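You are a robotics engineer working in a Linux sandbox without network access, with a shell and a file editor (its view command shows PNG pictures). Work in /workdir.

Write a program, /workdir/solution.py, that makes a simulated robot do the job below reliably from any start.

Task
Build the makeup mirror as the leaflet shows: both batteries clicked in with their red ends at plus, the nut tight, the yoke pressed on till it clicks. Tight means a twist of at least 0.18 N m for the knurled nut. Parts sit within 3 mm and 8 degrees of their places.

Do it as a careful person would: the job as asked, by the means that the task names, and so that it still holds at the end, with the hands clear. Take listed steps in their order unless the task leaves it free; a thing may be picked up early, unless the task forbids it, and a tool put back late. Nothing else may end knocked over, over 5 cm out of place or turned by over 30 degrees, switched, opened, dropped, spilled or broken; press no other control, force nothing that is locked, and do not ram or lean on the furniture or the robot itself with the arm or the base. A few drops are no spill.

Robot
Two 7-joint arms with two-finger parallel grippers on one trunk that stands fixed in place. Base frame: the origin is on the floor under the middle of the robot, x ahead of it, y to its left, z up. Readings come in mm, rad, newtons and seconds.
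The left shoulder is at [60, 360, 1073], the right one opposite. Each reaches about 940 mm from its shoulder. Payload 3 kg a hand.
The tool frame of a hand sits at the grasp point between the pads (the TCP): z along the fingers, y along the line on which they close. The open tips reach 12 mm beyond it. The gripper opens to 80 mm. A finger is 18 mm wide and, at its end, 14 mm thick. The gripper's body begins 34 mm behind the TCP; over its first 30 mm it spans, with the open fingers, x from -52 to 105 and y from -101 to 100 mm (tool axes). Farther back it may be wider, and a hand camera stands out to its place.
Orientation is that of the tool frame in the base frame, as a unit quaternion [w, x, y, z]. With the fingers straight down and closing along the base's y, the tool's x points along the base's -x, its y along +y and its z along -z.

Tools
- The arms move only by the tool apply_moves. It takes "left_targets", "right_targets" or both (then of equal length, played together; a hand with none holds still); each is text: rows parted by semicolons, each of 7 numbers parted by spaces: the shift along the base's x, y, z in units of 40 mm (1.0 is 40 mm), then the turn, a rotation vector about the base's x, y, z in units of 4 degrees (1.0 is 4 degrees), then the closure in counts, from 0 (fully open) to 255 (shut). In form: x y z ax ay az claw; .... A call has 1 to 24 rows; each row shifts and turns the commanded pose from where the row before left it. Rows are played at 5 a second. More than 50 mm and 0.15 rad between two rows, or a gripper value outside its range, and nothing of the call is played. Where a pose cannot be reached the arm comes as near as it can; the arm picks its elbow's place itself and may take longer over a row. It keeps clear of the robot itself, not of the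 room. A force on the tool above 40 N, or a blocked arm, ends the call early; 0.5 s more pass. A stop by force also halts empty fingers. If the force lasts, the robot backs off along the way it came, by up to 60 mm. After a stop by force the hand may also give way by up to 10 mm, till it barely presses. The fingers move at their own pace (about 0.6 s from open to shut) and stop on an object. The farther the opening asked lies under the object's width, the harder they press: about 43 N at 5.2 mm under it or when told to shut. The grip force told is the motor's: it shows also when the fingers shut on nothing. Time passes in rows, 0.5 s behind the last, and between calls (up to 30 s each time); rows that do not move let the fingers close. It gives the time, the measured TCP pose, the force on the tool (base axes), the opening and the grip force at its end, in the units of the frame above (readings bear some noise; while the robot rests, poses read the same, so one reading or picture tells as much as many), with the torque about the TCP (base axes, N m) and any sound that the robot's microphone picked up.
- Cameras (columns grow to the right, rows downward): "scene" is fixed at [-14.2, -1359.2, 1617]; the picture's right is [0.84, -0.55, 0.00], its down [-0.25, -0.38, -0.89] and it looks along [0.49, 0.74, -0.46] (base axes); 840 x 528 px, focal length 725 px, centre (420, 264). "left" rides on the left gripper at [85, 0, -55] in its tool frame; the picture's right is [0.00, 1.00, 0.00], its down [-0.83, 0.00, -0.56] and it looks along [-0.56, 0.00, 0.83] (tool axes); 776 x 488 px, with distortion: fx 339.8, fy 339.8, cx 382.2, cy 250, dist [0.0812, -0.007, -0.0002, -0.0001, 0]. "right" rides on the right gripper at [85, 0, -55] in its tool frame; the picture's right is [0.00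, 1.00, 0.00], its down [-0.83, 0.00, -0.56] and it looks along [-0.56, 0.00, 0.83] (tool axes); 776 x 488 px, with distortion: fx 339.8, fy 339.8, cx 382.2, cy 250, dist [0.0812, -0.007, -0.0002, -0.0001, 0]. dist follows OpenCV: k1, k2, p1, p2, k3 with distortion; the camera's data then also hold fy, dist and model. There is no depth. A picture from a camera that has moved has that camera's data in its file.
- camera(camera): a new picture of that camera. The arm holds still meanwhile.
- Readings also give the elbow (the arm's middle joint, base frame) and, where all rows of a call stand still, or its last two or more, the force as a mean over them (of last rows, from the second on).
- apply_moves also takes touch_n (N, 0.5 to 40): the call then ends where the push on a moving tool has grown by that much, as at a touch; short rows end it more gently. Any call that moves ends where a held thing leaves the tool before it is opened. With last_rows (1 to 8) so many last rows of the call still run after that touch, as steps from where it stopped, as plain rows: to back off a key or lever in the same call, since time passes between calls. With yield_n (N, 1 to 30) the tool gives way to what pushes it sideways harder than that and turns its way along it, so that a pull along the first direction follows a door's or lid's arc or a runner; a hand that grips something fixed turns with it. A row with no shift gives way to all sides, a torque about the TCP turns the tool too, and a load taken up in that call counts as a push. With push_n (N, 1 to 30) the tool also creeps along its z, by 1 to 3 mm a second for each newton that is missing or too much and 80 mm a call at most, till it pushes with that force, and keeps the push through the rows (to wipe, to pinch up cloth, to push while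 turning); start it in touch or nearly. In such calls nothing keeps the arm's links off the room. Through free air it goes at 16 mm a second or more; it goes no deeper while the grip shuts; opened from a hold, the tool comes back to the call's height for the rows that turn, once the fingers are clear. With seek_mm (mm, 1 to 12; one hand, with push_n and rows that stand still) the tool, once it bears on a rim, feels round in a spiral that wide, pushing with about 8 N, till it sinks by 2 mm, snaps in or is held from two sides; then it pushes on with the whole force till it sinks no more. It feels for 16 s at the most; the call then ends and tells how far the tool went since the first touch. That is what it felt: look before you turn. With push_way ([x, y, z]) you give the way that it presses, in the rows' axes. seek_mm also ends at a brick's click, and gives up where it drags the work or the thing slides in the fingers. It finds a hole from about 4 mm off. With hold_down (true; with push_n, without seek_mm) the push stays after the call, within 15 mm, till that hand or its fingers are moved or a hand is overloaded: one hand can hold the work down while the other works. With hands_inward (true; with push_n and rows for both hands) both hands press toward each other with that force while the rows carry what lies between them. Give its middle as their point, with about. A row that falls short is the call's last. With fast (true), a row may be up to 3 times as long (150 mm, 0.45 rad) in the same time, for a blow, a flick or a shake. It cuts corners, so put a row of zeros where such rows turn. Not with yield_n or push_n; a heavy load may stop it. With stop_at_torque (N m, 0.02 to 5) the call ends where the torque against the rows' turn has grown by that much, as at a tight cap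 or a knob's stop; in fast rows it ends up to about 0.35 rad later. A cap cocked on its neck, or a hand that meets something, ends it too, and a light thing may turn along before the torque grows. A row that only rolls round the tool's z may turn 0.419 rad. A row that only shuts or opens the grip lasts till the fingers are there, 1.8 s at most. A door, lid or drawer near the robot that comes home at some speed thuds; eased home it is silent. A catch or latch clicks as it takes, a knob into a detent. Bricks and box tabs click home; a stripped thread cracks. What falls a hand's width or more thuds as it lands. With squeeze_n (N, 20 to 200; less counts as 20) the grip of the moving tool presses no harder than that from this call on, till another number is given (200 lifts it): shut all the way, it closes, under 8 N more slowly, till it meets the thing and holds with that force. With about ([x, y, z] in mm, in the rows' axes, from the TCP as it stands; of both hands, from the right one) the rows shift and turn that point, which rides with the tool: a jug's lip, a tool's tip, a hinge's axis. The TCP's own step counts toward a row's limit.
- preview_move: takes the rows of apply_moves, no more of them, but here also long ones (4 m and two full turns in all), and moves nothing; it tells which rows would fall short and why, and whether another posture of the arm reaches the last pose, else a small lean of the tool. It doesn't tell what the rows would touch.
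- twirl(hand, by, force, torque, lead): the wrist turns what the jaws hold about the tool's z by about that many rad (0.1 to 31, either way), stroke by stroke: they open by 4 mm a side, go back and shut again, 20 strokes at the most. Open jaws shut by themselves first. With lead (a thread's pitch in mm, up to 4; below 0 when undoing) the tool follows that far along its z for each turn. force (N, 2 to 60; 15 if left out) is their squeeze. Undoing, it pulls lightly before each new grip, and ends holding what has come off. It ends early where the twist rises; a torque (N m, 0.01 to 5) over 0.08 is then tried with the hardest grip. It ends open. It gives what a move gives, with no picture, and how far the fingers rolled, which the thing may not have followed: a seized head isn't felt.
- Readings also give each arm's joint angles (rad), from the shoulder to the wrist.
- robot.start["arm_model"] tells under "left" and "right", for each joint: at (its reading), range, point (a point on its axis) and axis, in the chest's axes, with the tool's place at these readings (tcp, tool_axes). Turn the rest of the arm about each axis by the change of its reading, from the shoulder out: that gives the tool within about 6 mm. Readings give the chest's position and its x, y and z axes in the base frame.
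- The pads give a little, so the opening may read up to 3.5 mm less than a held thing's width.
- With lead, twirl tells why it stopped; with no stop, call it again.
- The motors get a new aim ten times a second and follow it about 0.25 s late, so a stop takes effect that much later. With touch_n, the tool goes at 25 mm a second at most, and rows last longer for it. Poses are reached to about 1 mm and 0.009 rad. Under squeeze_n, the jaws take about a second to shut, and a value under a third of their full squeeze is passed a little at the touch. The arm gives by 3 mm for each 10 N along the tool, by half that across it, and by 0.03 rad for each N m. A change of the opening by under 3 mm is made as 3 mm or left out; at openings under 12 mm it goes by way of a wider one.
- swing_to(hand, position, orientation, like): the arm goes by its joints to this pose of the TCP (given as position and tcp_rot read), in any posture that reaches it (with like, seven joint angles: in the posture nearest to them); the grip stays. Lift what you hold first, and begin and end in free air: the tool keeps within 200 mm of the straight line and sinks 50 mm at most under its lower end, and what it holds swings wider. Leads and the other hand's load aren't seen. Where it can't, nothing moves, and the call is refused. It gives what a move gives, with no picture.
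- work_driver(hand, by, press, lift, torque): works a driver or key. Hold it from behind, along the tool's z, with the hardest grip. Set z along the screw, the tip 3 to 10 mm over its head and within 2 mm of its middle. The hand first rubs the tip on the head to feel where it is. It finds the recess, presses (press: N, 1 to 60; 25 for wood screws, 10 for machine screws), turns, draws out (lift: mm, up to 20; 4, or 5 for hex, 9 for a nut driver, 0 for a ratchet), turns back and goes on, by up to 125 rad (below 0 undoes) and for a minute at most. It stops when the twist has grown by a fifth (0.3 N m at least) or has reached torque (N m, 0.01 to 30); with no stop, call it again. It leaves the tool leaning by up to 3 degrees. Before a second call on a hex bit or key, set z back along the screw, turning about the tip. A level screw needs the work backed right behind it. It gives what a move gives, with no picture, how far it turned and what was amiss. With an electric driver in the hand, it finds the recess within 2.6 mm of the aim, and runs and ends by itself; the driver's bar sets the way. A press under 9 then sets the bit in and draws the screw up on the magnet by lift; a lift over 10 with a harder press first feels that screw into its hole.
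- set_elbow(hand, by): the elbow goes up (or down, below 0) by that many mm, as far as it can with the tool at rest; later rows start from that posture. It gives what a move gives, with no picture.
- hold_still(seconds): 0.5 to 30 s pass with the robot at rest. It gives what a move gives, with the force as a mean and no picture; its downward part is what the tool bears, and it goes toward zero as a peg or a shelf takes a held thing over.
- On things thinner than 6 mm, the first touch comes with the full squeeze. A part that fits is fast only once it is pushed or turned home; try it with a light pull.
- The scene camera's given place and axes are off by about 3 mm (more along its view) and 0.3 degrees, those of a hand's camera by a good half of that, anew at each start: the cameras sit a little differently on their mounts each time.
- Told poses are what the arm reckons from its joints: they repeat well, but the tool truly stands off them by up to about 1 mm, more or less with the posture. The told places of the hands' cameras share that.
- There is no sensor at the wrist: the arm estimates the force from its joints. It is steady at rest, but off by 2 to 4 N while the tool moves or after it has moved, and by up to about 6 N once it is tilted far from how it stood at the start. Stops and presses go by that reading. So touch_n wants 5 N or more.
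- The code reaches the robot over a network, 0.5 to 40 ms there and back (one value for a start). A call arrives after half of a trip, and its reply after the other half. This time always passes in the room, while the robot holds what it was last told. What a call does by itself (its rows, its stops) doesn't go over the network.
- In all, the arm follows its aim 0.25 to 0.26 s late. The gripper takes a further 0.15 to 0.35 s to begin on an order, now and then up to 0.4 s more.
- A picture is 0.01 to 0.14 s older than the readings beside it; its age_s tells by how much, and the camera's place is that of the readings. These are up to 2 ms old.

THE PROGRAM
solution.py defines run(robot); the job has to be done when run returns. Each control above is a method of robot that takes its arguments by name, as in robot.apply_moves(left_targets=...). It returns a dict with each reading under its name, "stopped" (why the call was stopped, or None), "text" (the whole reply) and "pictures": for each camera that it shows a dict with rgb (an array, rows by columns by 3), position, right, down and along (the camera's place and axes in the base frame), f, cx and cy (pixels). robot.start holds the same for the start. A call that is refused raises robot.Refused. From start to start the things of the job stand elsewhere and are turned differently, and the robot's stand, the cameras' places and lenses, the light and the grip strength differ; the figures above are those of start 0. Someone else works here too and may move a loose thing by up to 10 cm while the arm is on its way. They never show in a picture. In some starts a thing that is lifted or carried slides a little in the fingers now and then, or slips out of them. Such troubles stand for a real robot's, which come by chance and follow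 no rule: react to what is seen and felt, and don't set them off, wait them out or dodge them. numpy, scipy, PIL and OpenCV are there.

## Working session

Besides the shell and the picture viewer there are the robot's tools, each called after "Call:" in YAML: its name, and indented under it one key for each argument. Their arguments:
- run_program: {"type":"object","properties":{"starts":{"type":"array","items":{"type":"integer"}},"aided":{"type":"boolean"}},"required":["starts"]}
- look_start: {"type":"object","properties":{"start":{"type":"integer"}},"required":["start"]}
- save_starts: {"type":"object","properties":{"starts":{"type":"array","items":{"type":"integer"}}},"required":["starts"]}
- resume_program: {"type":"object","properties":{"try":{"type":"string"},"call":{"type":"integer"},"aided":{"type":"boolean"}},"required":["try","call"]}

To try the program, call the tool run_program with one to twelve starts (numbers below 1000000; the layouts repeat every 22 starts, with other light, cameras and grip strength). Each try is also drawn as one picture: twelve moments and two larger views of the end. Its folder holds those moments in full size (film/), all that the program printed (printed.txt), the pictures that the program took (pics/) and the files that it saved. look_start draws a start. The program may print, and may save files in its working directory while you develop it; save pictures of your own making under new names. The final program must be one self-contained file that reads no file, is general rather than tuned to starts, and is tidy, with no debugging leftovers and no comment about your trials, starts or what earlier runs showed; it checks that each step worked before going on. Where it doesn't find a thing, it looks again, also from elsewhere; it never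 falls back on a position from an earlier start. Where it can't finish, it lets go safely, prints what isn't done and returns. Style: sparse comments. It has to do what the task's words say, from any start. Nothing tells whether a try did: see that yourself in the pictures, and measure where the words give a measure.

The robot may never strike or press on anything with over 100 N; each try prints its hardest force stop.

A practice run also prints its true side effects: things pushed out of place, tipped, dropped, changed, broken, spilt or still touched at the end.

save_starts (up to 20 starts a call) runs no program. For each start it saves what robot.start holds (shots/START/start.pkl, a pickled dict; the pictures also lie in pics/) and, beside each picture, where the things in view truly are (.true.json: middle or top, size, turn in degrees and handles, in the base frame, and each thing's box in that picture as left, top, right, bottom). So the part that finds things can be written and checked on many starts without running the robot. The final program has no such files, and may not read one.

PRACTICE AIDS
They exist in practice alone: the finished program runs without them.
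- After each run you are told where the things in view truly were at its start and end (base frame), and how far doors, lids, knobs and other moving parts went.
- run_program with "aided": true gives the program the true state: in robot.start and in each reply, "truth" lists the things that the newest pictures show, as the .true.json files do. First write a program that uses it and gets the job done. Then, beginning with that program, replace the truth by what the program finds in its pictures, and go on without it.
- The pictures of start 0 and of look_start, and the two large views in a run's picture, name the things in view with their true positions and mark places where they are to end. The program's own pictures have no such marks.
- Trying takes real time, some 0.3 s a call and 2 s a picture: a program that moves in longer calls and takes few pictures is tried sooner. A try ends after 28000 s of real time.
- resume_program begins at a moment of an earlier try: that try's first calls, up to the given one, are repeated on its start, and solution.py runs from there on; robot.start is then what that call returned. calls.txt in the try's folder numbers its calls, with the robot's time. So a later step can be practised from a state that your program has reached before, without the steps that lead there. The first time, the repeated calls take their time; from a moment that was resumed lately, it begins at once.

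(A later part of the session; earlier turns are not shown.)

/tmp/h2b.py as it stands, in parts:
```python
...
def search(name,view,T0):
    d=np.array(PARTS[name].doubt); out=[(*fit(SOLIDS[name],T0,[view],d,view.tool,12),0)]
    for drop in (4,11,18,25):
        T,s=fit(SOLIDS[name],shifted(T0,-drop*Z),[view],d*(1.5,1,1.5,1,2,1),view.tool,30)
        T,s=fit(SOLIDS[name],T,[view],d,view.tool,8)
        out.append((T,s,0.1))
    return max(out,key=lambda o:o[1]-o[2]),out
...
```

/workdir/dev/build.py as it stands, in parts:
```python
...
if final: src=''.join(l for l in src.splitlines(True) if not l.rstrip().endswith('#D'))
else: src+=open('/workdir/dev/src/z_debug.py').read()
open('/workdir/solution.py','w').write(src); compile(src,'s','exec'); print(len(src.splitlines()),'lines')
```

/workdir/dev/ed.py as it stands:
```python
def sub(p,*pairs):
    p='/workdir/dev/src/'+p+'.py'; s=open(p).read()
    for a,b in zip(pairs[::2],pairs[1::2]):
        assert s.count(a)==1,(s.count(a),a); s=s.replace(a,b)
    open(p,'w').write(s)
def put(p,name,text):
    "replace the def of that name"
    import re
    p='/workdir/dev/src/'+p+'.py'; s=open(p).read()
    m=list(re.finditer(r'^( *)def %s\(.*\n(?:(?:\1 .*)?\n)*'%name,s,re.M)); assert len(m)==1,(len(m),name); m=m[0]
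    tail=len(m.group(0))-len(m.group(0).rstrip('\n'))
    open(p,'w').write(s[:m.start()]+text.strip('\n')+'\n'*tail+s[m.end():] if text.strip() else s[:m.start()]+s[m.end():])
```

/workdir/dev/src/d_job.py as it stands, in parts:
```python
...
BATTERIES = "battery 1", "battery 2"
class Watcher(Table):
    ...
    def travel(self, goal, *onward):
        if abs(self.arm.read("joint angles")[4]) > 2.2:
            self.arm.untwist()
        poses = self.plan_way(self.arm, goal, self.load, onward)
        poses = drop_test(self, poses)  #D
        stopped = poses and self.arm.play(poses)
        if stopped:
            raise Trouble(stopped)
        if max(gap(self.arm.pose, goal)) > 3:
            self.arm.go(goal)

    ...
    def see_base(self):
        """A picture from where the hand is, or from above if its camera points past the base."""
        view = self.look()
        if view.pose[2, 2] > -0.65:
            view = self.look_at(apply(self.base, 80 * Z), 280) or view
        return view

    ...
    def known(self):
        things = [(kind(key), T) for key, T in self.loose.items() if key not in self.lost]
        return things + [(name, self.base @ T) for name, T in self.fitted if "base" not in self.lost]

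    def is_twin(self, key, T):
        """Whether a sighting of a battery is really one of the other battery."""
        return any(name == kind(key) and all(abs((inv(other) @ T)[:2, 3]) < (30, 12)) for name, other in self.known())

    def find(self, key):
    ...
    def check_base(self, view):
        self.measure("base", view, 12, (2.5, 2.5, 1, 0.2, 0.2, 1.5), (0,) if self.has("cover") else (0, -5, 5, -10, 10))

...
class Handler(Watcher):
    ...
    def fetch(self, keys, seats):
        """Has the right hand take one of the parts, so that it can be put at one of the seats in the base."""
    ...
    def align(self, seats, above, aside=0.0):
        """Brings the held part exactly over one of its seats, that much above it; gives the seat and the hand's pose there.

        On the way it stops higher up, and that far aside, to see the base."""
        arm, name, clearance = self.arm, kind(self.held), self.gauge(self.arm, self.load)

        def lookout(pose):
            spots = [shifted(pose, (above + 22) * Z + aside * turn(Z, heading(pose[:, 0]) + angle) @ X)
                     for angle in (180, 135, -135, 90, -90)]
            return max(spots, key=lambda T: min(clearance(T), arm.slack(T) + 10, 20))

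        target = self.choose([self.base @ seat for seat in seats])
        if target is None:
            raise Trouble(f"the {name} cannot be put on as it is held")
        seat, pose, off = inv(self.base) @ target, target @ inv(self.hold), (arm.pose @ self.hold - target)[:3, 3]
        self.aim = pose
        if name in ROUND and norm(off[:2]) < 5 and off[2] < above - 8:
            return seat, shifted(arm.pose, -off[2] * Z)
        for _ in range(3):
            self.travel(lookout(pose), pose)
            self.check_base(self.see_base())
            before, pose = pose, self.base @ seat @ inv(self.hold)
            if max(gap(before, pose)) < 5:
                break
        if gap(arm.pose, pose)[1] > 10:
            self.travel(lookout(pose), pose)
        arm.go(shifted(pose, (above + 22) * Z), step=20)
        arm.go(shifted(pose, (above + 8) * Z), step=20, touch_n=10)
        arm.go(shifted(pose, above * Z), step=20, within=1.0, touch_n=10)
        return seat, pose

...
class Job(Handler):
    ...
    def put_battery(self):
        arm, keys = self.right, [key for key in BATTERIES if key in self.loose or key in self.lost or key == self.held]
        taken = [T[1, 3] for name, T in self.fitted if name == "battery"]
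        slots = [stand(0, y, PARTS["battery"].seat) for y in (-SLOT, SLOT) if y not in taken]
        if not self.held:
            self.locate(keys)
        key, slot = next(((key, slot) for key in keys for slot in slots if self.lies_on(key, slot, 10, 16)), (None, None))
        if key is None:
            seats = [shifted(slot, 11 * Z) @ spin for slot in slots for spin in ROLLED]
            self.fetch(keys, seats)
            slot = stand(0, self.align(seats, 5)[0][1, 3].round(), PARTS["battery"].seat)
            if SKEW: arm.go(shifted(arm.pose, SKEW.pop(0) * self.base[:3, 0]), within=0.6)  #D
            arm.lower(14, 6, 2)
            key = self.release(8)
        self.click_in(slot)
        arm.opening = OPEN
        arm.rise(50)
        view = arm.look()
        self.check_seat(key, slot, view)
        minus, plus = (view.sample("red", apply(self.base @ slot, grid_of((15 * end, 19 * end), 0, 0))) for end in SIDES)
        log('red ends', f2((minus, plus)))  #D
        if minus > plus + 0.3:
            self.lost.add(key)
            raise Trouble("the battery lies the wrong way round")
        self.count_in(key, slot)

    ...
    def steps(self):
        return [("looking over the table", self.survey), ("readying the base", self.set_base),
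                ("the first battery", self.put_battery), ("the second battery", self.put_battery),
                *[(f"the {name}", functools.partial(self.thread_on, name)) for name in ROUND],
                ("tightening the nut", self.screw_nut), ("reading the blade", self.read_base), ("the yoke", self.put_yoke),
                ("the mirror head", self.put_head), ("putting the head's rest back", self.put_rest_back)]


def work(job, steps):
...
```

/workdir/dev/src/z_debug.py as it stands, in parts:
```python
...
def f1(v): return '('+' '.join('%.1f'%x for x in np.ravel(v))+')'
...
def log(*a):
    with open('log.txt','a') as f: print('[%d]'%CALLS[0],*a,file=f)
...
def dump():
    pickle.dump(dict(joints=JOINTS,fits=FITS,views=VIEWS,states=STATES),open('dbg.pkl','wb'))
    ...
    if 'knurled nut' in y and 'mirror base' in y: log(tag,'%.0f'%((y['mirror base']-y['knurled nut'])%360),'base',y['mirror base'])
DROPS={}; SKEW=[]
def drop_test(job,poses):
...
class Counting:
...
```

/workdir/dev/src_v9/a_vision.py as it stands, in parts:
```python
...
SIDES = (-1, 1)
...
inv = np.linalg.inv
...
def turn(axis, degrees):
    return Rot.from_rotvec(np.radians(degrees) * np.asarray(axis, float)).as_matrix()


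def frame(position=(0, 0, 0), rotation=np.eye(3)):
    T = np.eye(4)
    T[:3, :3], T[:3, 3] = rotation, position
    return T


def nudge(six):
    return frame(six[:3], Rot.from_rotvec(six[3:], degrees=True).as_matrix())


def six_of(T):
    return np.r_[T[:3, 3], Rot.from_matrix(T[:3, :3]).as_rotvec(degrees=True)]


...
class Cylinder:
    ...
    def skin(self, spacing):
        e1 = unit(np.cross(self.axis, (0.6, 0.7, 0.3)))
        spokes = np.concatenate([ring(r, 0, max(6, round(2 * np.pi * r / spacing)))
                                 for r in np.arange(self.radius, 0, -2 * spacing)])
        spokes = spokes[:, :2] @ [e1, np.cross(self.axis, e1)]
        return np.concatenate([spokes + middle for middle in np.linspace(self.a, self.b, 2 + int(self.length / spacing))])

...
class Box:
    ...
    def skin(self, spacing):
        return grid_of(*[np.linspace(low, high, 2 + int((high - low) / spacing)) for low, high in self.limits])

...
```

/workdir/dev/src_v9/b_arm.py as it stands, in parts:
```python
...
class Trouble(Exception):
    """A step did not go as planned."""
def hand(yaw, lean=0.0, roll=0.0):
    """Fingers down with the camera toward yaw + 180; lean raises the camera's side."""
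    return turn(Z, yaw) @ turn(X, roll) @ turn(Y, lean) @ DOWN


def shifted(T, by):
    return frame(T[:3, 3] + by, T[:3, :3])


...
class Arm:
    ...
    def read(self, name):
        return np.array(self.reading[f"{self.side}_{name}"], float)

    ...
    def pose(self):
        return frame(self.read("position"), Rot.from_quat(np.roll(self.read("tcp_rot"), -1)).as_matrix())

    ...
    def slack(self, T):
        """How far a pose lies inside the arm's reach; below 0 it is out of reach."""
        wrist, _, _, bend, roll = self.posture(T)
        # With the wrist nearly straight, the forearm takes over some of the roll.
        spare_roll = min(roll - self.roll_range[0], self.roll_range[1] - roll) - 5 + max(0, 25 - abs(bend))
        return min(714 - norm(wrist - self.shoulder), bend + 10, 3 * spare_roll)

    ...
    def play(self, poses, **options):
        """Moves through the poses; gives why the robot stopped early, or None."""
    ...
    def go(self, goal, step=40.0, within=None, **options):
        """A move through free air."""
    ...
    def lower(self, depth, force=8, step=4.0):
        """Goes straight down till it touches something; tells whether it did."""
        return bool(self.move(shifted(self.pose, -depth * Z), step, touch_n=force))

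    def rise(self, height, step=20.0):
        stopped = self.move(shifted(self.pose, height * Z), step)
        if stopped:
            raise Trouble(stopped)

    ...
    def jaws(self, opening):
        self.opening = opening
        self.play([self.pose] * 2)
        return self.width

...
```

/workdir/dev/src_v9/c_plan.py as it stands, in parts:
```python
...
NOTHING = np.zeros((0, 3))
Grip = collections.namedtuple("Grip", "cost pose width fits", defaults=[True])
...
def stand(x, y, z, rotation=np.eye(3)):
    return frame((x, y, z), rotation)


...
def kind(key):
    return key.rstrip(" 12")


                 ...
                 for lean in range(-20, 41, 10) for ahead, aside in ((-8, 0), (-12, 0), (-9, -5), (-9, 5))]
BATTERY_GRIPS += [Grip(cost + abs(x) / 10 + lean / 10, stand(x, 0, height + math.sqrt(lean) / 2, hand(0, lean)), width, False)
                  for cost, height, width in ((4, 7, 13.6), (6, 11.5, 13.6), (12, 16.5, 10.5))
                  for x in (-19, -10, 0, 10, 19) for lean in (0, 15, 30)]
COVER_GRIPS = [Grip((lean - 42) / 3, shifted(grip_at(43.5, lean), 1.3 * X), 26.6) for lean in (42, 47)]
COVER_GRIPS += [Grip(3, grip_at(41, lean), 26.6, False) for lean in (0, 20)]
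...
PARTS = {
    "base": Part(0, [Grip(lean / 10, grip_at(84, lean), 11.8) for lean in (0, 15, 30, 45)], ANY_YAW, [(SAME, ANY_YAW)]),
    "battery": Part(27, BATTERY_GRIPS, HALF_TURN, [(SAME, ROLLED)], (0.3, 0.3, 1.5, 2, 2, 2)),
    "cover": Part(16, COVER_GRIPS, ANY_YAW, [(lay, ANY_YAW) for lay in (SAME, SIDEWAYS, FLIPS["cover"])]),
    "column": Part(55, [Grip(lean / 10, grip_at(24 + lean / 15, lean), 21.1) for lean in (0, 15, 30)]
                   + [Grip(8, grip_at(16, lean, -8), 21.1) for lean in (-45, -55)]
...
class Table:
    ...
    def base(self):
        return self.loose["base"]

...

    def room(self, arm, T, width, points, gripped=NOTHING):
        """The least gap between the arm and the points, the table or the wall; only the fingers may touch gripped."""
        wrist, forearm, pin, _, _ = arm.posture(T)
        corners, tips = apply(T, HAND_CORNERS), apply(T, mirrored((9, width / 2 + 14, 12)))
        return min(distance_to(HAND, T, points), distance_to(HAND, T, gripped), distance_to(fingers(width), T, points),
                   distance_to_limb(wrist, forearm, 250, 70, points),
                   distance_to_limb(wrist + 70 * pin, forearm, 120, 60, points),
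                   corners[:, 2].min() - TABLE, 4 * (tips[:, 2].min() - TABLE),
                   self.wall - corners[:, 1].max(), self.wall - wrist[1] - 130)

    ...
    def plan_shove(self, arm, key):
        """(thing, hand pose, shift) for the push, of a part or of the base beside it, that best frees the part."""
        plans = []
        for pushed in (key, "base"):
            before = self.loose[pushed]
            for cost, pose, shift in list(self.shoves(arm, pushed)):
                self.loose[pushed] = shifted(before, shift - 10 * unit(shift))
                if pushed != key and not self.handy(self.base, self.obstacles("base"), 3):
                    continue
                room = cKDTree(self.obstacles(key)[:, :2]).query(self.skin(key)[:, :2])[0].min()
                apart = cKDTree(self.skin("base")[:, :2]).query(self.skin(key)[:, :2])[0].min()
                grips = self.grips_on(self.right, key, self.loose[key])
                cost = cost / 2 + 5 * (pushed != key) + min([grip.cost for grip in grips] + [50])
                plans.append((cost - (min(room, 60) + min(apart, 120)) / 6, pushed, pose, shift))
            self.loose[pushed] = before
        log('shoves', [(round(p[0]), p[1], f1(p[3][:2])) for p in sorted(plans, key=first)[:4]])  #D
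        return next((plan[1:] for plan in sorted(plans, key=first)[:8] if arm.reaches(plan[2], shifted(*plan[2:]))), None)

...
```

```bash
cd /workdir && python3 - <<'E'
exec(open('dev/ed.py').read())
sub('d_job',
'''        return any(name == kind(key) and all(abs((inv(other) @ T)[:2, 3]) < (30, 12)) for name, other in self.known())
''',
'''        offsets = [inv(other) @ T for name, other in self.known() if name == kind(key)]
        return any(abs(off[0, 3]) < (30 if off[0, 0] > 0.97 else 12) and abs(off[1, 3]) < 12 for off in offsets)
''',
'''            self.travel(lookout(pose), pose)
            self.check_base(self.see_base())
''',
'''            self.travel(lookout(pose), pose)
            if name == "battery":
                arm.go(shifted(pose, (above + 22) * Z), step=20)
            self.check_base(self.see_base())
''',
'''        On the way it stops higher up, and that far aside, to see the base."""''',
'''        It comes by way of a spot higher up and that far aside, and looks at the base before it goes down."""''',
'''            self.fetch(keys, seats)
            slot = stand(0, self.align(seats, 5)[0][1, 3].round(), PARTS["battery"].seat)
''',
'''            in_the_way = [key for key in keys if key in self.loose and self.off_base(key) < 4]
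            self.fetch(in_the_way or keys, seats)
            slot = stand(0, self.align(seats, 5, 35)[0][1, 3].round(), PARTS["battery"].seat)
''')
sub('c_plan',
'''    def room(self, arm, T, width, points, gripped=NOTHING):''',
'''    def off_base(self, key):
        """The gap between a loose part and the base, seen from above."""
        return cKDTree(self.skin("base")[:, :2]).query(self.skin(key)[:, :2])[0].min()

    def room(self, arm, T, width, points, gripped=NOTHING):''',
'''        for pushed in (key, "base"):
''','''        for pushed in (key, "base") if self.off_base(key) < 100 else (key,):
''',
'''                apart = cKDTree(self.skin("base")[:, :2]).query(self.skin(key)[:, :2])[0].min()
''','',
"min(apart, 120)","min(self.off_base(key), 120)")
E
dev/mk x1
```

```text
2124 lines
```

Call:
run_program:
  starts: [143,145,147,148,149,150,153,154,155,156,157]
  aided: true

```text
start 143: the program ran to its end; ended at 382 s after 388 calls; force stops 0; side effects: none; picture: runs/070_start143/film.png
truly, at the start (base frame, mm): mirror base middle [691.0, -214.0, 794.0], turned -147.0 degrees; battery cover middle [500.0, -159.0, 759.0], turned 17.0 degrees; column middle [675.0, 206.0, 752.0], turned 72.0 degrees; mirror head middle [704.0, -482.0, 813.0], turned -88.0 degrees; battery middle [586.0, 112.0, 755.0], turned -106.0 degrees; battery middle [629.0, 101.0, 755.0], turned 74.0 degrees; knurled nut middle [576.0, 224.0, 746.0], turned -29.0 degrees; yoke middle [542.0, -436.0, 797.0], turned -104.0 degrees; battery rest middle [607.0, 106.0, 746.0], turned -106.0 degrees; yoke rest middle [542.0, -436.0, 752.0], turned -104.0 degrees
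truly, at the end (base frame, mm): mirror base middle [679.0, -250.0, 794.0], turned -142.0 degrees; battery cover middle [500.0, -159.0, 759.0], turned 17.0 degrees; column middle [675.0, 206.0, 752.0], turned 72.0 degrees; mirror head middle [704.0, -482.0, 813.0], turned -88.0 degrees; battery middle [693.0, -247.0, 763.0], turned -101.0 degrees; battery middle [629.0, 101.0, 755.0], turned 74.0 degrees; knurled nut middle [576.0, 224.0, 746.0], turned -29.0 degrees; yoke middle [542.0, -436.0, 797.0], turned -104.0 degrees; yoke rest middle [542.0, -436.0, 752.0], turned -104.0 degrees; mirror rest middle [704.0, -482.0, 779.0], turned -88.0 degrees
the first battery: dropped on purpose
the first battery: dropped on purpose
the first battery: the grip on the battery failed
the first battery: the grip on the battery failed
the first battery: the grip on the battery failed
the first battery: the grip on the battery failed
the first battery: the grip on the battery failed
the first battery: the grip on the battery failed
the first battery: the grip on the battery failed
the first battery: the battery could not be gripped where it was
Not done: the first battery, the second battery, the cover, the column, the nut, tightening the nut, reading the blade, the yoke, the mirror head, putting the head's rest back

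start 145: the program ran to its end; ended at 758 s after 583 calls; force stops 0; side effects: none; picture: runs/070_start145/film.png
truly, at the start (base frame, mm): mirror base middle [781.0, -97.0, 794.0], turned -90.0 degrees; battery cover middle [860.0, 74.0, 759.0], turned 101.0 degrees; column middle [631.0, 170.0, 752.0], turned -17.0 degrees; mirror head middle [842.0, -460.0, 813.0], turned -58.0 degrees; battery middle [633.0, 33.0, 755.0], turned -62.0 degrees; battery middle [672.0, 53.0, 755.0], turned 118.0 degrees; knurled nut middle [678.0, 314.0, 746.0], turned -11.0 degrees; yoke middle [627.0, -371.0, 797.0], turned -58.0 degrees; battery rest middle [653.0, 43.0, 746.0], turned -62.0 degrees
truly, at the end (base frame, mm): mirror base middle [735.0, -117.0, 794.0], turned -139.0 degrees; battery cover middle [736.0, -117.0, 775.0], turned 8.0 degrees; column middle [736.0, -118.0, 807.0], turned -81.0 degrees; mirror head middle [736.0, -117.0, 919.0], turned -137.0 degrees; knurled nut middle [735.0, -117.0, 826.0], turned 170.0 degrees; yoke middle [735.0, -117.0, 880.0], turned -137.0 degrees; yoke rest middle [627.0, -370.0, 752.0], turned -61.0 degrees
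the first battery: dropped on purpose
the first battery: dropped on purpose
the cover: the cover is not where it was
the nut: dropped on purpose
the mirror head: the head did not go on
The mirror is built.

start 147: the program ran to its end; ended at 581 s after 453 calls; force stops 0; side effects: none; picture: runs/070_start147/film.png
truly, at the start (base frame, mm): mirror base middle [641.0, -152.0, 794.0], turned -47.0 degrees; battery cover middle [662.0, 231.0, 759.0], turned -174.0 degrees; column middle [655.0, 125.0, 752.0], turned 28.0 degrees; mirror head middle [774.0, -482.0, 813.0], turned -65.0 degrees; battery middle [530.0, 31.0, 755.0], turned -79.0 degrees; battery middle [573.0, 39.0, 755.0], turned 101.0 degrees; knurled nut middle [535.0, 229.0, 746.0], turned 130.0 degrees; yoke middle [609.0, -336.0, 797.0], turned -109.0 degrees; yoke rest middle [609.0, -336.0, 752.0], turned -109.0 degrees; battery rest middle [552.0, 35.0, 746.0], turned -79.0 degrees
truly, at the end (base frame, mm): mirror base middle [631.0, -123.0, 794.0], turned -57.0 degrees; battery cover middle [631.0, -124.0, 775.0], turned 55.0 degrees; column middle [631.0, -123.0, 807.0], turned 2.0 degrees; mirror head middle [631.0, -124.0, 919.0], turned -57.0 degrees; battery middle [609.0, -138.0, 767.0], turned -56.0 degrees; battery middle [654.0, -109.0, 767.0], turned -56.0 degrees; knurled nut middle [631.0, -123.0, 826.0], turned 84.0 degrees; yoke middle [631.0, -123.0, 880.0], turned -57.0 degrees; yoke rest middle [609.0, -337.0, 752.0], turned -114.0 degrees
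the first battery: dropped on purpose
the first battery: dropped on purpose
the nut: dropped on purpose
The mirror is built.

start 148: the program ran to its end; ended at 655 s after 508 calls; force stops 0; side effects: none; picture: runs/070_start148/film.png
truly, at the start (base frame, mm): mirror base middle [803.0, -191.0, 794.0], turned -25.0 degrees; battery cover middle [805.0, 113.0, 759.0], turned 173.0 degrees; column middle [594.0, -128.0, 752.0], turned 48.0 degrees; mirror head middle [883.0, -429.0, 813.0], turned -120.0 degrees; battery middle [648.0, 1.0, 755.0], turned -81.0 degrees; battery middle [692.0, 8.0, 755.0], turned 99.0 degrees; knurled nut middle [693.0, 162.0, 746.0], turned 55.0 degrees; yoke middle [696.0, -511.0, 797.0], turned -107.0 degrees; battery rest middle [670.0, 5.0, 746.0], turned -81.0 degrees
truly, at the end (base frame, mm): mirror base middle [796.0, -201.0, 794.0], turned -28.0 degrees; battery cover middle [796.0, -201.0, 775.0], turned -139.0 degrees; column middle [796.0, -201.0, 807.0], turned 21.0 degrees; mirror head middle [796.0, -201.0, 919.0], turned 153.0 degrees; knurled nut middle [796.0, -201.0, 826.0], turned 25.0 degrees; yoke middle [796.0, -201.0, 880.0], turned -27.0 degrees; yoke rest middle [696.0, -512.0, 752.0], turned -112.0 degrees
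the first battery: dropped on purpose
the first battery: dropped on purpose
the nut: dropped on purpose
The mirror is built.

start 149: the program ran to its end; ended at 710 s after 574 calls; force stops 0; side effects: none; picture: runs/070_start149/film.png
truly, at the start (base frame, mm): mirror base middle [808.0, -117.0, 794.0], turned -160.0 degrees; battery cover middle [803.0, 77.0, 759.0], turned 129.0 degrees; column middle [684.0, 318.0, 752.0], turned 145.0 degrees; mirror head middle [894.0, -333.0, 813.0], turned -116.0 degrees; battery middle [611.0, 38.0, 755.0], turned -67.0 degrees; battery middle [652.0, 55.0, 755.0], turned 113.0 degrees; knurled nut middle [736.0, 288.0, 746.0], turned 11.0 degrees; yoke middle [615.0, -342.0, 797.0], turned -104.0 degrees; yoke rest middle [615.0, -342.0, 752.0], turned -104.0 degrees; battery rest middle [631.0, 47.0, 746.0], turned -67.0 degrees
truly, at the end (base frame, mm): mirror base middle [788.0, -117.0, 794.0], turned -168.0 degrees; battery cover middle [789.0, -117.0, 775.0], turned 157.0 degrees; column middle [789.0, -117.0, 807.0], turned 97.0 degrees; mirror head middle [788.0, -116.0, 919.0], turned -167.0 degrees; knurled nut middle [788.0, -117.0, 826.0], turned -69.0 degrees; yoke middle [788.0, -117.0, 880.0], turned -167.0 degrees; yoke rest middle [614.0, -343.0, 752.0], turned -105.0 degrees
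the first battery: dropped on purpose
the first battery: dropped on purpose
the second battery: the battery is not where it was
the nut: dropped on purpose
The mirror is built.

start 150: the program ran to its end; ended at 571 s after 430 calls; force stops 0; side effects: none; picture: runs/070_start150/film.png
truly, at the start (base frame, mm): mirror base middle [715.0, -262.0, 794.0], turned -121.0 degrees; battery cover middle [728.0, 106.0, 759.0], turned 170.0 degrees; column middle [622.0, 82.0, 752.0], turned 12.0 degrees; mirror head middle [841.0, -520.0, 813.0], turned -79.0 degrees; battery middle [679.0, -38.0, 755.0], turned -126.0 degrees; battery middle [715.0, -64.0, 755.0], turned 54.0 degrees; knurled nut middle [621.0, 222.0, 746.0], turned 83.0 degrees; yoke middle [667.0, -481.0, 797.0], turned -88.0 degrees; battery rest middle [697.0, -51.0, 746.0], turned -126.0 degrees; yoke rest middle [667.0, -481.0, 752.0], turned -88.0 degrees
truly, at the end (base frame, mm): mirror base middle [718.0, -261.0, 794.0], turned -121.0 degrees; battery cover middle [718.0, -261.0, 775.0], turned 95.0 degrees; column middle [718.0, -261.0, 807.0], turned -19.0 degrees; mirror head middle [718.0, -261.0, 919.0], turned -120.0 degrees; battery middle [741.0, -275.0, 767.0], turned -121.0 degrees; battery middle [695.0, -248.0, 767.0], turned -120.0 degrees; knurled nut middle [718.0, -261.0, 826.0], turned -51.0 degrees; yoke middle [718.0, -261.0, 880.0], turned -120.0 degrees; yoke rest middle [667.0, -482.0, 752.0], turned -94.0 degrees
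the first battery: dropped on purpose
the first battery: dropped on purpose
the cover: the cover is not where it was
the nut: dropped on purpose
The mirror is built.

start 153: the program ran to its end; ended at 814 s after 679 calls; force stops 0; side effects: none; picture: runs/070_start153/film.png
truly, at the start (base frame, mm): mirror base middle [733.0, -159.0, 794.0], turned 57.0 degrees; battery cover middle [718.0, 243.0, 759.0], turned 43.0 degrees; column middle [535.0, 231.0, 752.0], turned 47.0 degrees; mirror head middle [750.0, -467.0, 813.0], turned -80.0 degrees; battery middle [671.0, 82.0, 755.0], turned -105.0 degrees; battery middle [714.0, 70.0, 755.0], turned 75.0 degrees; knurled nut middle [546.0, 159.0, 746.0], turned -25.0 degrees; yoke middle [618.0, -383.0, 797.0], turned -73.0 degrees; yoke rest middle [618.0, -383.0, 752.0], turned -73.0 degrees; battery rest middle [693.0, 76.0, 746.0], turned -105.0 degrees; mirror rest middle [750.0, -467.0, 779.0], turned -80.0 degrees
truly, at the end (base frame, mm): mirror base middle [735.0, -158.0, 794.0], turned 42.0 degrees; battery cover middle [735.0, -157.0, 775.0], turned -69.0 degrees; column middle [735.0, -158.0, 807.0], turned -2.0 degrees; mirror head middle [736.0, -157.0, 919.0], turned -137.0 degrees; battery middle [753.0, -178.0, 767.0], turned 43.0 degrees; battery middle [717.0, -138.0, 767.0], turned 42.0 degrees; knurled nut middle [735.0, -158.0, 826.0], turned 51.0 degrees; yoke middle [735.0, -158.0, 880.0], turned 43.0 degrees; yoke rest middle [618.0, -383.0, 752.0], turned -78.0 degrees; mirror rest middle [750.0, -467.0, 779.0], turned -80.0 degrees
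the first battery: dropped on purpose
the first battery: dropped on purpose
the column: stopped in row 5 (right hand): the held thing left the tool
the nut: dropped on purpose
the nut: the nut is not on the base
the nut: the nut is upside down
the nut: stopped in row 15 (right hand): the held thing left the tool
the nut: the nut is upside down
The mirror is built.

start 154: the program ran to its end; ended at 386 s after 280 calls; force stops 0; side effects: none; picture: runs/070_start154/film.png
truly, at the start (base frame, mm): mirror base middle [769.0, -129.0, 794.0], turned 3.0 degrees; battery cover middle [863.0, 87.0, 759.0], turned 119.0 degrees; column middle [647.0, -167.0, 752.0], turned -60.0 degrees; mirror head middle [913.0, -521.0, 813.0], turned -76.0 degrees; battery middle [648.0, 5.0, 755.0], turned -93.0 degrees; battery middle [692.0, 3.0, 755.0], turned 87.0 degrees; knurled nut middle [702.0, 102.0, 746.0], turned 33.0 degrees; yoke middle [637.0, -433.0, 797.0], turned -58.0 degrees; yoke rest middle [637.0, -433.0, 752.0], turned -58.0 degrees; battery rest middle [670.0, 4.0, 746.0], turned -93.0 degrees
truly, at the end (base frame, mm): mirror base middle [769.0, -129.0, 794.0], turned 3.0 degrees; battery cover middle [863.0, 87.0, 759.0], turned 119.0 degrees; column middle [647.0, -167.0, 752.0], turned -60.0 degrees; mirror head middle [913.0, -521.0, 813.0], turned -76.0 degrees; battery middle [771.0, -156.0, 767.0], turned 4.0 degrees; battery middle [990.0, 24.0, 747.0], turned 81.0 degrees; knurled nut middle [702.0, 102.0, 746.0], turned 33.0 degrees; yoke middle [637.0, -433.0, 797.0], turned -58.0 degrees; yoke rest middle [637.0, -433.0, 752.0], turned -58.0 degrees
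the first battery: dropped on purpose
the first battery: dropped on purpose
the first battery: stopped in row 7 (right hand): the force on the tool changed by as much as was asked
the second battery: the battery could not be gripped where it was
the second battery: the battery could not be gripped where it was
the second battery: the battery could not be gripped where it was
the second battery: the battery could not be gripped where it was
the second battery: the battery could not be gripped where it was
the second battery: the battery could not be gripped where it was
the second battery: the battery could not be gripped where it was
the second battery: the battery could not be gripped where it was
the second battery: the battery could not be gripped where it was
the second battery: the battery could not be gripped where it was
Not done: the second battery, the cover, the column, the nut, tightening the nut, reading the blade, the yoke, the mirror head, putting the head's rest back

start 155: the program ran to its end; ended at 663 s after 499 calls; force stops 0; side effects: none; picture: runs/070_start155/film.png
truly, at the start (base frame, mm): mirror base middle [669.0, -235.0, 794.0], turned -49.0 degrees; battery cover middle [739.0, -45.0, 759.0], turned 89.0 degrees; column middle [512.0, -134.0, 752.0], turned 14.0 degrees; mirror head middle [798.0, -518.0, 813.0], turned -57.0 degrees; battery middle [575.0, -55.0, 755.0], turned -98.0 degrees; battery middle [619.0, -61.0, 755.0], turned 82.0 degrees; knurled nut middle [547.0, 40.0, 746.0], turned -175.0 degrees; yoke middle [644.0, -562.0, 797.0], turned -73.0 degrees; mirror rest middle [798.0, -518.0, 779.0], turned -57.0 degrees; battery rest middle [597.0, -58.0, 746.0], turned -98.0 degrees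; yoke rest middle [644.0, -562.0, 752.0], turned -73.0 degrees
truly, at the end (base frame, mm): mirror base middle [669.0, -235.0, 794.0], turned -79.0 degrees; battery cover middle [669.0, -235.0, 775.0], turned -18.0 degrees; column middle [668.0, -234.0, 807.0], turned -34.0 degrees; mirror head middle [669.0, -235.0, 919.0], turned -78.0 degrees; battery middle [642.0, -240.0, 767.0], turned -79.0 degrees; battery middle [695.0, -230.0, 767.0], turned -78.0 degrees; knurled nut middle [669.0, -235.0, 826.0], turned 96.0 degrees; yoke middle [669.0, -235.0, 880.0], turned -78.0 degrees; yoke rest middle [644.0, -562.0, 752.0], turned -75.0 degrees
the first battery: dropped on purpose
the first battery: dropped on purpose
the first battery: the battery could not be gripped where it was
the first battery: stopped in row 6 (right hand): the force on the tool changed by as much as was asked
the second battery: the battery is not where it was
the nut: dropped on purpose
The mirror is built.

start 156: the program ran to its end; ended at 651 s after 542 calls; force stops 0; side effects: none; picture: runs/070_start156/film.png
truly, at the start (base frame, mm): mirror base middle [740.0, -76.0, 794.0], turned -114.0 degrees; battery cover middle [643.0, 217.0, 759.0], turned 168.0 degrees; column middle [597.0, -88.0, 752.0], turned -48.0 degrees; mirror head middle [770.0, -533.0, 813.0], turned -81.0 degrees; battery middle [485.0, 14.0, 755.0], turned -94.0 degrees; battery middle [529.0, 10.0, 755.0], turned 86.0 degrees; knurled nut middle [756.0, 86.0, 746.0], turned 45.0 degrees; yoke middle [582.0, -342.0, 797.0], turned -100.0 degrees; yoke rest middle [582.0, -342.0, 752.0], turned -100.0 degrees; battery rest middle [507.0, 12.0, 746.0], turned -94.0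 degrees
truly, at the end (base frame, mm): mirror base middle [739.0, -75.0, 794.0], turned -130.0 degrees; battery cover middle [738.0, -75.0, 775.0], turned 128.0 degrees; column middle [738.0, -75.0, 807.0], turned -71.0 degrees; mirror head middle [739.0, -75.0, 919.0], turned -129.0 degrees; battery middle [760.0, -92.0, 767.0], turned -130.0 degrees; battery middle [718.0, -58.0, 767.0], turned -129.0 degrees; knurled nut middle [739.0, -75.0, 826.0], turned 51.0 degrees; yoke middle [739.0, -75.0, 880.0], turned 51.0 degrees; yoke rest middle [582.0, -342.0, 752.0], turned -103.0 degrees
the first battery: dropped on purpose
the first battery: dropped on purpose
the nut: dropped on purpose
the nut: the nut is upside down
The mirror is built.

start 157: the program ran to its end; ended at 605 s after 465 calls; force stops 0; side effects: none; picture: runs/070_start157/film.png
truly, at the start (base frame, mm): mirror base middle [674.0, -212.0, 794.0], turned -101.0 degrees; battery cover middle [723.0, 17.0, 759.0], turned -101.0 degrees; column middle [566.0, -121.0, 752.0], turned 26.0 degrees; mirror head middle [774.0, -492.0, 813.0], turned -81.0 degrees; battery middle [552.0, -18.0, 755.0], turned -90.0 degrees; battery middle [596.0, -18.0, 755.0], turned 90.0 degrees; knurled nut middle [590.0, 173.0, 746.0], turned -120.0 degrees; yoke middle [596.0, -417.0, 797.0], turned -103.0 degrees; battery rest middle [574.0, -18.0, 746.0], turned -90.0 degrees; yoke rest middle [596.0, -417.0, 752.0], turned -103.0 degrees
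truly, at the end (base frame, mm): mirror base middle [677.0, -211.0, 794.0], turned -130.0 degrees; battery cover middle [677.0, -211.0, 775.0], turned 149.0 degrees; column middle [677.0, -210.0, 807.0], turned -11.0 degrees; mirror head middle [676.0, -211.0, 919.0], turned 51.0 degrees; battery middle [697.0, -228.0, 767.0], turned -131.0 degrees; battery middle [656.0, -194.0, 767.0], turned -130.0 degrees; knurled nut middle [677.0, -211.0, 826.0], turned 146.0 degrees; yoke middle [677.0, -211.0, 880.0], turned -129.0 degrees; yoke rest middle [597.0, -416.0, 752.0], turned -107.0 degrees
the first battery: dropped on purpose
the first battery: dropped on purpose
the cover: stopped in row 7 (right hand): the held thing left the tool
the nut: dropped on purpose
the nut: stopped in row 6 (right hand): the held thing left the tool
The mirror is built.
```

```bash
cd /workdir && cp -r dev/src dev/src_v10; python3 dev/rolls.py 070 | sed 's/went.*ends//; s/array//'; grep -E "DROPPED|note batt|TROUBLE|shove|relay|plan " runs/070_start143/log.txt | tail -n +5| cut -c1-150 | head -40
```

```text
natural
forced
070_start143   at [ 666. -105.  835.]  (([-25.,  71.]), 747)
070_start143   at [ 724. -269.  835.]  (([-19.,  44.]), 763)
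070_start145   at [ 773. -127.  895.]  (([ 32., 134.]), 747)
070_start145   at [676. -94. 820.]  (([ 0., 23.]), 747)
070_start147   at [615. -35. 835.]  (([-57.,  45.]), 754)
070_start147   at [680. -86. 820.]  (([ 36., 190.]), 747)
070_start148   at [722. -43. 805.]  (([-13., -14.]), 750)
070_start148   at [ 809. -142.  820.]  (([-32.,  29.]), 747)
070_start149   at [728. -21. 790.]  (([-15.,  13.]), 747)
070_start149   at [ 776. -140.  895.]  (([-39., 117.]), 747)
070_start150   at [ 754. -234.  820.]  (([17., 65.]), 747)
070_start150   at [ 770. -207.  820.]  (([-1., 28.]), 747)
070_start153   at [ 774. -162.  880.]  (([  6., 116.]), 747)
070_start153   at [717. -97. 820.]  (([20., 17.]), 747)
070_start154   at [731. -35. 820.]  (([259.,  59.]), 747)
070_start154   at [712. -34. 820.]  (([-23.,  23.]), 753)
070_start155   at [ 724. -207.  820.]  (([-7., 82.]), 747)
070_start155   at [ 724. -206.  820.]  (([ 3., 48.]), 747)
070_start156   at [600. -20. 774.]  (([-20.,  11.]), 747)
070_start156   at [681. -51. 820.]  (([-14.,   6.]), 748)
070_start157   at [ 700. -173.  820.]  (([-39.,  72.]), 747)
070_start157   at [ 728. -215.  820.]  (([-66., 114.]), 747)
22 [ 26.  58. 108. 137. 266.] 0
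[31] DROPPED battery (665.8 -104.7 834.7)
[31] TROUBLE the first battery dropped on purpose
[47] note battery 1 (640.7 -34.1 746.9) -122.4 err (-0.3 -0.1 -0.1) yaw -0.4
[49] plan right battery 1 5.5 w 49.5 yaw -32 tilt 0 yaw -57 tilt 5
[51] plan right battery 2 8.8 w 49.5 yaw 164 tilt 0 yaw -57 tilt 5
[67] DROPPED battery (724.4 -268.6 835.4)
[67] TROUBLE the first battery dropped on purpose
[83] note battery 1 (705.2 -224.4 762.6) -105.6 err (0.2 -0.4 -0.4) yaw -1.6
[85] plan right battery 1 25.5 w 10.5 yaw -106 tilt 15 yaw 43 tilt 21
[87] plan right battery 1 5.5 w 49.5 yaw 135 tilt 0 yaw -57 tilt 5
[89] plan right battery 1 26.7 w 10.5 yaw -106 tilt 15 yaw 91 tilt 16
[91] plan right battery 1 5.4 w 49.5 yaw -0 tilt 0 yaw 123 tilt 5
[93] plan right battery 1 24.3 w 10.5 yaw -106 tilt 15 yaw 136 tilt 18
[95] plan right battery 1 5.8 w 49.5 yaw 45 tilt 0 yaw 123 tilt 5
[97] plan right battery 1 24.7 w 10.5 yaw -106 tilt 15 yaw -178 tilt 21
[99] plan right battery 1 6.2 w 49.5 yaw 90 tilt 0 yaw 123 tilt 5
[99] relay right 1 30 (801.1 -251.1 746.9)
[110] TROUBLE the first battery the grip on the battery failed
[125] note battery 1 (706.3 -223.4 761.3) -106.3 err (-0.7 -0.4 -1.7) yaw -1.3
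[127] plan right battery 1 29.9 w 10.5 yaw -106 tilt 12 yaw 43 tilt 21
[129] plan right battery 1 5.5 w 49.5 yaw -45 tilt 0 yaw 123 tilt 5
[131] plan right battery 1 31.9 w 10.5 yaw -106 tilt 12 yaw 91 tilt 16
[133] plan right battery 1 5.4 w 49.5 yaw -0 tilt 0 yaw 123 tilt 5
[135] plan right battery 1 28.8 w 10.5 yaw -106 tilt 27 yaw 139 tilt 33
[137] plan right battery 1 5.7 w 49.5 yaw 45 tilt 0 yaw 123 tilt 5
[139] plan right battery 1 32.1 w 10.5 yaw -106 tilt 27 yaw 175 tilt 36
[141] plan right battery 1 5.7 w 49.5 yaw 90 tilt 0 yaw 123 tilt 5
[141] relay right 1 34 (801.1 -266.1 746.9)
[150] TROUBLE the first battery the grip on the battery failed
[167] note battery 1 (706.0 -223.2 762.6) -105.2 err (-1.0 -0.2 -0.4) yaw -1.2
[169] plan right battery 1 33.3 w 10.5 yaw -105 tilt 15 yaw 43 tilt 21
[171] plan right battery 1 5.5 w 49.5 yaw -45 tilt 0 yaw 124 tilt 5
[173] plan right battery 1 35.5 w 10.5 yaw -105 tilt 15 yaw 91 tilt 16
[175] plan right battery 1 5.4 w 49.5 yaw -0 tilt 0 yaw 124 tilt 5
[177] plan right battery 1 32.2 w 10.5 yaw -105 tilt 15 yaw 136 tilt 18
[179] plan right battery 1 5.6 w 49.5 yaw 45 tilt 0 yaw 124 tilt 5
[181] plan right battery 1 33.2 w 10.5 yaw -105 tilt 15 yaw -178 tilt 21
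[183] plan right battery 1 5.6 w 49.5 yaw 90 tilt 0 yaw 124 tilt 5
[183] relay right 1 38 (801.1 -266.1 746.9)
[193] TROUBLE the first battery the grip on the battery failed
```

```bash
cd /workdir && sed -n '/^\[99\] relay/,/^\[110\] TROUBLE/p' runs/070_start143/log.txt | cut -c1-170 | grep -v look; for f in runs/0[4-7]*/log.txt; do python3 - $f <<'E'
import sys,re
L=open(sys.argv[1]).read().split('\n')
for i,l in enumerate(L):
    if 'touch_n=10' in l and ' mv ' in l and i+1<len(L) and re.search(r't\d+ 2 \(',L[i+1]):
        m=[x for x in L[max(0,i-6):i] if 'measure' in x]
        if m and 'battery' in m[-1]:
            bz=float(re.search(r'\(\S+ \S+ (\S+)\)',m[-1])[1]); z=float(re.search(r'\(\S+ \S+ (\S+)\)',l)[1]); w0=float(re.search(r' w([\d.]+)',l)[1]); w=float(re.search(r' w([\d.]+)',L[i+1])[1])
            if w0<45: print('%s bz %.0f dz %.0f w %.1f %s'%(sys.argv[1].split('/')[1],bz,z-bz,w,'FAIL' if any('TROUBLE' in x for x in L[i+1:i+6]) else ''))
E
done | sort -k5,5n | awk '{printf "%s; ", $0} END{print ""}' | sed 's/_start/_/g'
```

```text
[99] relay right 1 30 (801.1 -251.1 746.9)
[101] way False False 0 32 [905. 905. 905. 905. 905. 905. 905. 905. 905. 905. 905. 905.]
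[103]   mv r t117 28 (700.6 -243.3 850.7) y-105 e (0.5 -0.6 -0.3) 0.5 F (-0.5 -0.8 1.7) Tz -0.09 w79.9  
[104] measure 0.75 battery 1 (705.3 -224.2 762.8) -105.4 err (0.3 -0.2 -0.2) yaw -1.4
[105]   mv r t119 5 (699.8 -242.2 802.4) y-106 e (-0.5 0.3 -0.6) 0.4 F (-1.7 -1.9 0.1) Tz -0.15 w79.9  
[106] measure 0.71 battery 1 (705.1 -224.4 762.7) -105.3 err (0.1 -0.4 -0.3) yaw -1.3
[107]   mv r t120 2 (699.7 -241.8 803.3) y-106 e (-0.1 0.4 0.9) 0.0 F (0.6 -1.6 0.0) Tz -0.06 w19.3  
[108]   mv r t122 7 (700.5 -243.6 781.9) y-105 e (0.4 -0.9 0.9) 0.1 F (1.1 -0.9 3.0) Tz 0.09 w19.1 touch_n=10 
[109]   mv r t123 1 (700.4 -243.5 781.5) y-105 e (0.3 -0.8 0.5) 0.1 F (0.9 -2.6 4.2) Tz 0.00 w19.1 touch_n=10 
[110]   mv r t124 2 (700.7 -242.4 783.7) y-105 e (0.3 1.1 2.2) 0.5 F (0.1 -2.3 8.4) Tz 0.09 w0.0  
[110] TROUBLE the first battery the grip on the battery failed
040_29 bz 752 dz 5 w 12.9 ; 040_32 bz 748 dz 6 w 13.0 ; 042_59 bz 749 dz 7 w 12.9 ; 069_147 bz 748 dz 7 w 13.3 ; 069_150 bz 747 dz 7 w 13.0 ; 069_152 bz 748 dz 7 w 12.9 ; 070_149 bz 747 dz 7 w 12.9 ; 069_143 bz 763 dz 8 w 13.1 ; 068_133 bz 763 dz 11 w 12.9 ; 069_147 bz 770 dz 11 w 0.0 FAIL; 053_80 bz 768 dz 13 w 0.0 FAIL; 069_150 bz 762 dz 13 w 12.5 ; 070_145 bz 747 dz 13 w 12.5 ; 053_78 bz 771 dz 14 w 13.2 ; 044_76 bz 747 dz 16 w 0.0 FAIL; 044_76 bz 747 dz 16 w 0.0 FAIL; 053_73 bz 769 dz 16 w 13.0 ; 053_80 bz 762 dz 18 w 0.0 FAIL; 069_143 bz 762 dz 18 w 0.0 FAIL; 070_143 bz 762 dz 18 w 0.0 FAIL; 053_80 bz 762 dz 19 w 0.0 FAIL; 070_143 bz 763 dz 19 w 0.0 FAIL; 070_143 bz 763 dz 19 w 0.0 FAIL; 070_143 bz 763 dz 19 w 0.0 FAIL; 070_143 bz 763 dz 19 w 0.0 FAIL; 070_143 bz 762 dz 20 w 0.0 FAIL; 070_143 bz 762 dz 20 w 0.0 FAIL; 069_147 bz 770 dz 21 w 12.5 ; 
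```

```bash
cd /workdir && python3 - <<'E'
exec(open('dev/ed.py').read())
sub('c_plan',
'''BATTERY_GRIPS += [Grip(cost + abs(x) / 10 + lean / 10, stand(x, 0, height + math.sqrt(lean) / 2, hand(0, lean)), width, False)
                  for cost, height, width in ((4, 7, 13.6), (6, 11.5, 13.6), (12, 16.5, 10.5))
                  for x in (-19, -10, 0, 10, 19) for lean in (0, 15, 30)]
''',
'''BATTERY_GRIPS += [Grip(cost + abs(x) / 10 + lean / 10, stand(x, 0, height + math.sqrt(lean) / 2, hand(0, lean)), 13.6, False)
                  for cost, height in ((4, 7), (6, 11)) for x in (-19, -10, 0, 10, 19) for lean in (0, 15, 30)]
''')
sub('d_job',
'''        poses = drop_test(self, poses)  #D
''',
'''        if self.held in BATTERIES:
            # At half the pace, as it rolls far if it falls.
            poses = [T for a, b in zip([self.arm.pose] + poses, poses) for T in (a @ nudge(six_of(inv(a) @ b) / 2), b)]
        poses = drop_test(self, poses)  #D
''',
'''            if SKEW: arm.go(shifted(arm.pose, SKEW.pop(0) * self.base[:3, 0]), within=0.6)  #D
''','''            wedge_test(self, slot)  #D
''')
sub('z_debug','DROPS={}; SKEW=[]','''DROPS={}; WEDGES=[]
def wedge_test(job,slot):
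    if not WEDGES or WEDGES[0][0]!=len(job.fitted): return
    _,psi,near=WEDGES.pop(0); arm=job.arm; B=job.base; s=math.copysign(1,slot[1,3])
    arm.rise(14); part=arm.pose@job.hold
    lean=part@frame(rotation=turn(X,-s*18))@job.hold.__class__.__call__(np.eye,4) if 0 else part@frame(rotation=turn(X,-s*18))
    P=shifted(lean@inv(job.hold),-s*near*B[:3,1])
    for a in (psi,-psi,psi/2,-psi/2):
        Q=B@frame(rotation=turn(Z,a))@inv(B)@P
        if arm.slack(Q)>0: break
    arm.go(P,step=10)
    arm.play([B@frame(rotation=turn(Z,k*a))@inv(B)@P for k in np.linspace(0,1,14)[1:]])
    arm.lower(12,6,3); arm.jaws(60); arm.rise(25); arm.jaws(0); log('DROPPED battery',f1(arm.pose[:3,3]),a,near); raise Trouble('wedged on purpose')''')
s=open('dev/src/z_debug.py').read().replace("part@frame(rotation=turn(X,-s*18))@job.hold.__class__.__call__(np.eye,4) if 0 else ","");open('dev/src/z_debug.py','w').write(s)
E
cat > dev/src/x1.py <<'E'

def run(robot):
    robot=Counting(robot); job=Job(robot); t=_time.time()
    rng=np.random.default_rng(int(abs(robot.start['right_position'][0])*10)+SEED)
    for n in STRESS: DROPS.setdefault(n,[]).append(rng.uniform(*SPAN))
    for n in WEDGE: WEDGES.append((n,rng.uniform(20,85)*rng.choice(SIDES),rng.uniform(4,11)))
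    try: work(job, job.steps()[:STEPS])
    except Exception: log(traceback.format_exc()); print(traceback.format_exc()[-400:])
    log('real time %.0f'%(_time.time()-t)); dump()
STRESS=(); WEDGE=(0,1); STEPS=4; SEED=1; SPAN=(0.2,0.9)
E
dev/mk x1
```

```text
2139 lines
```

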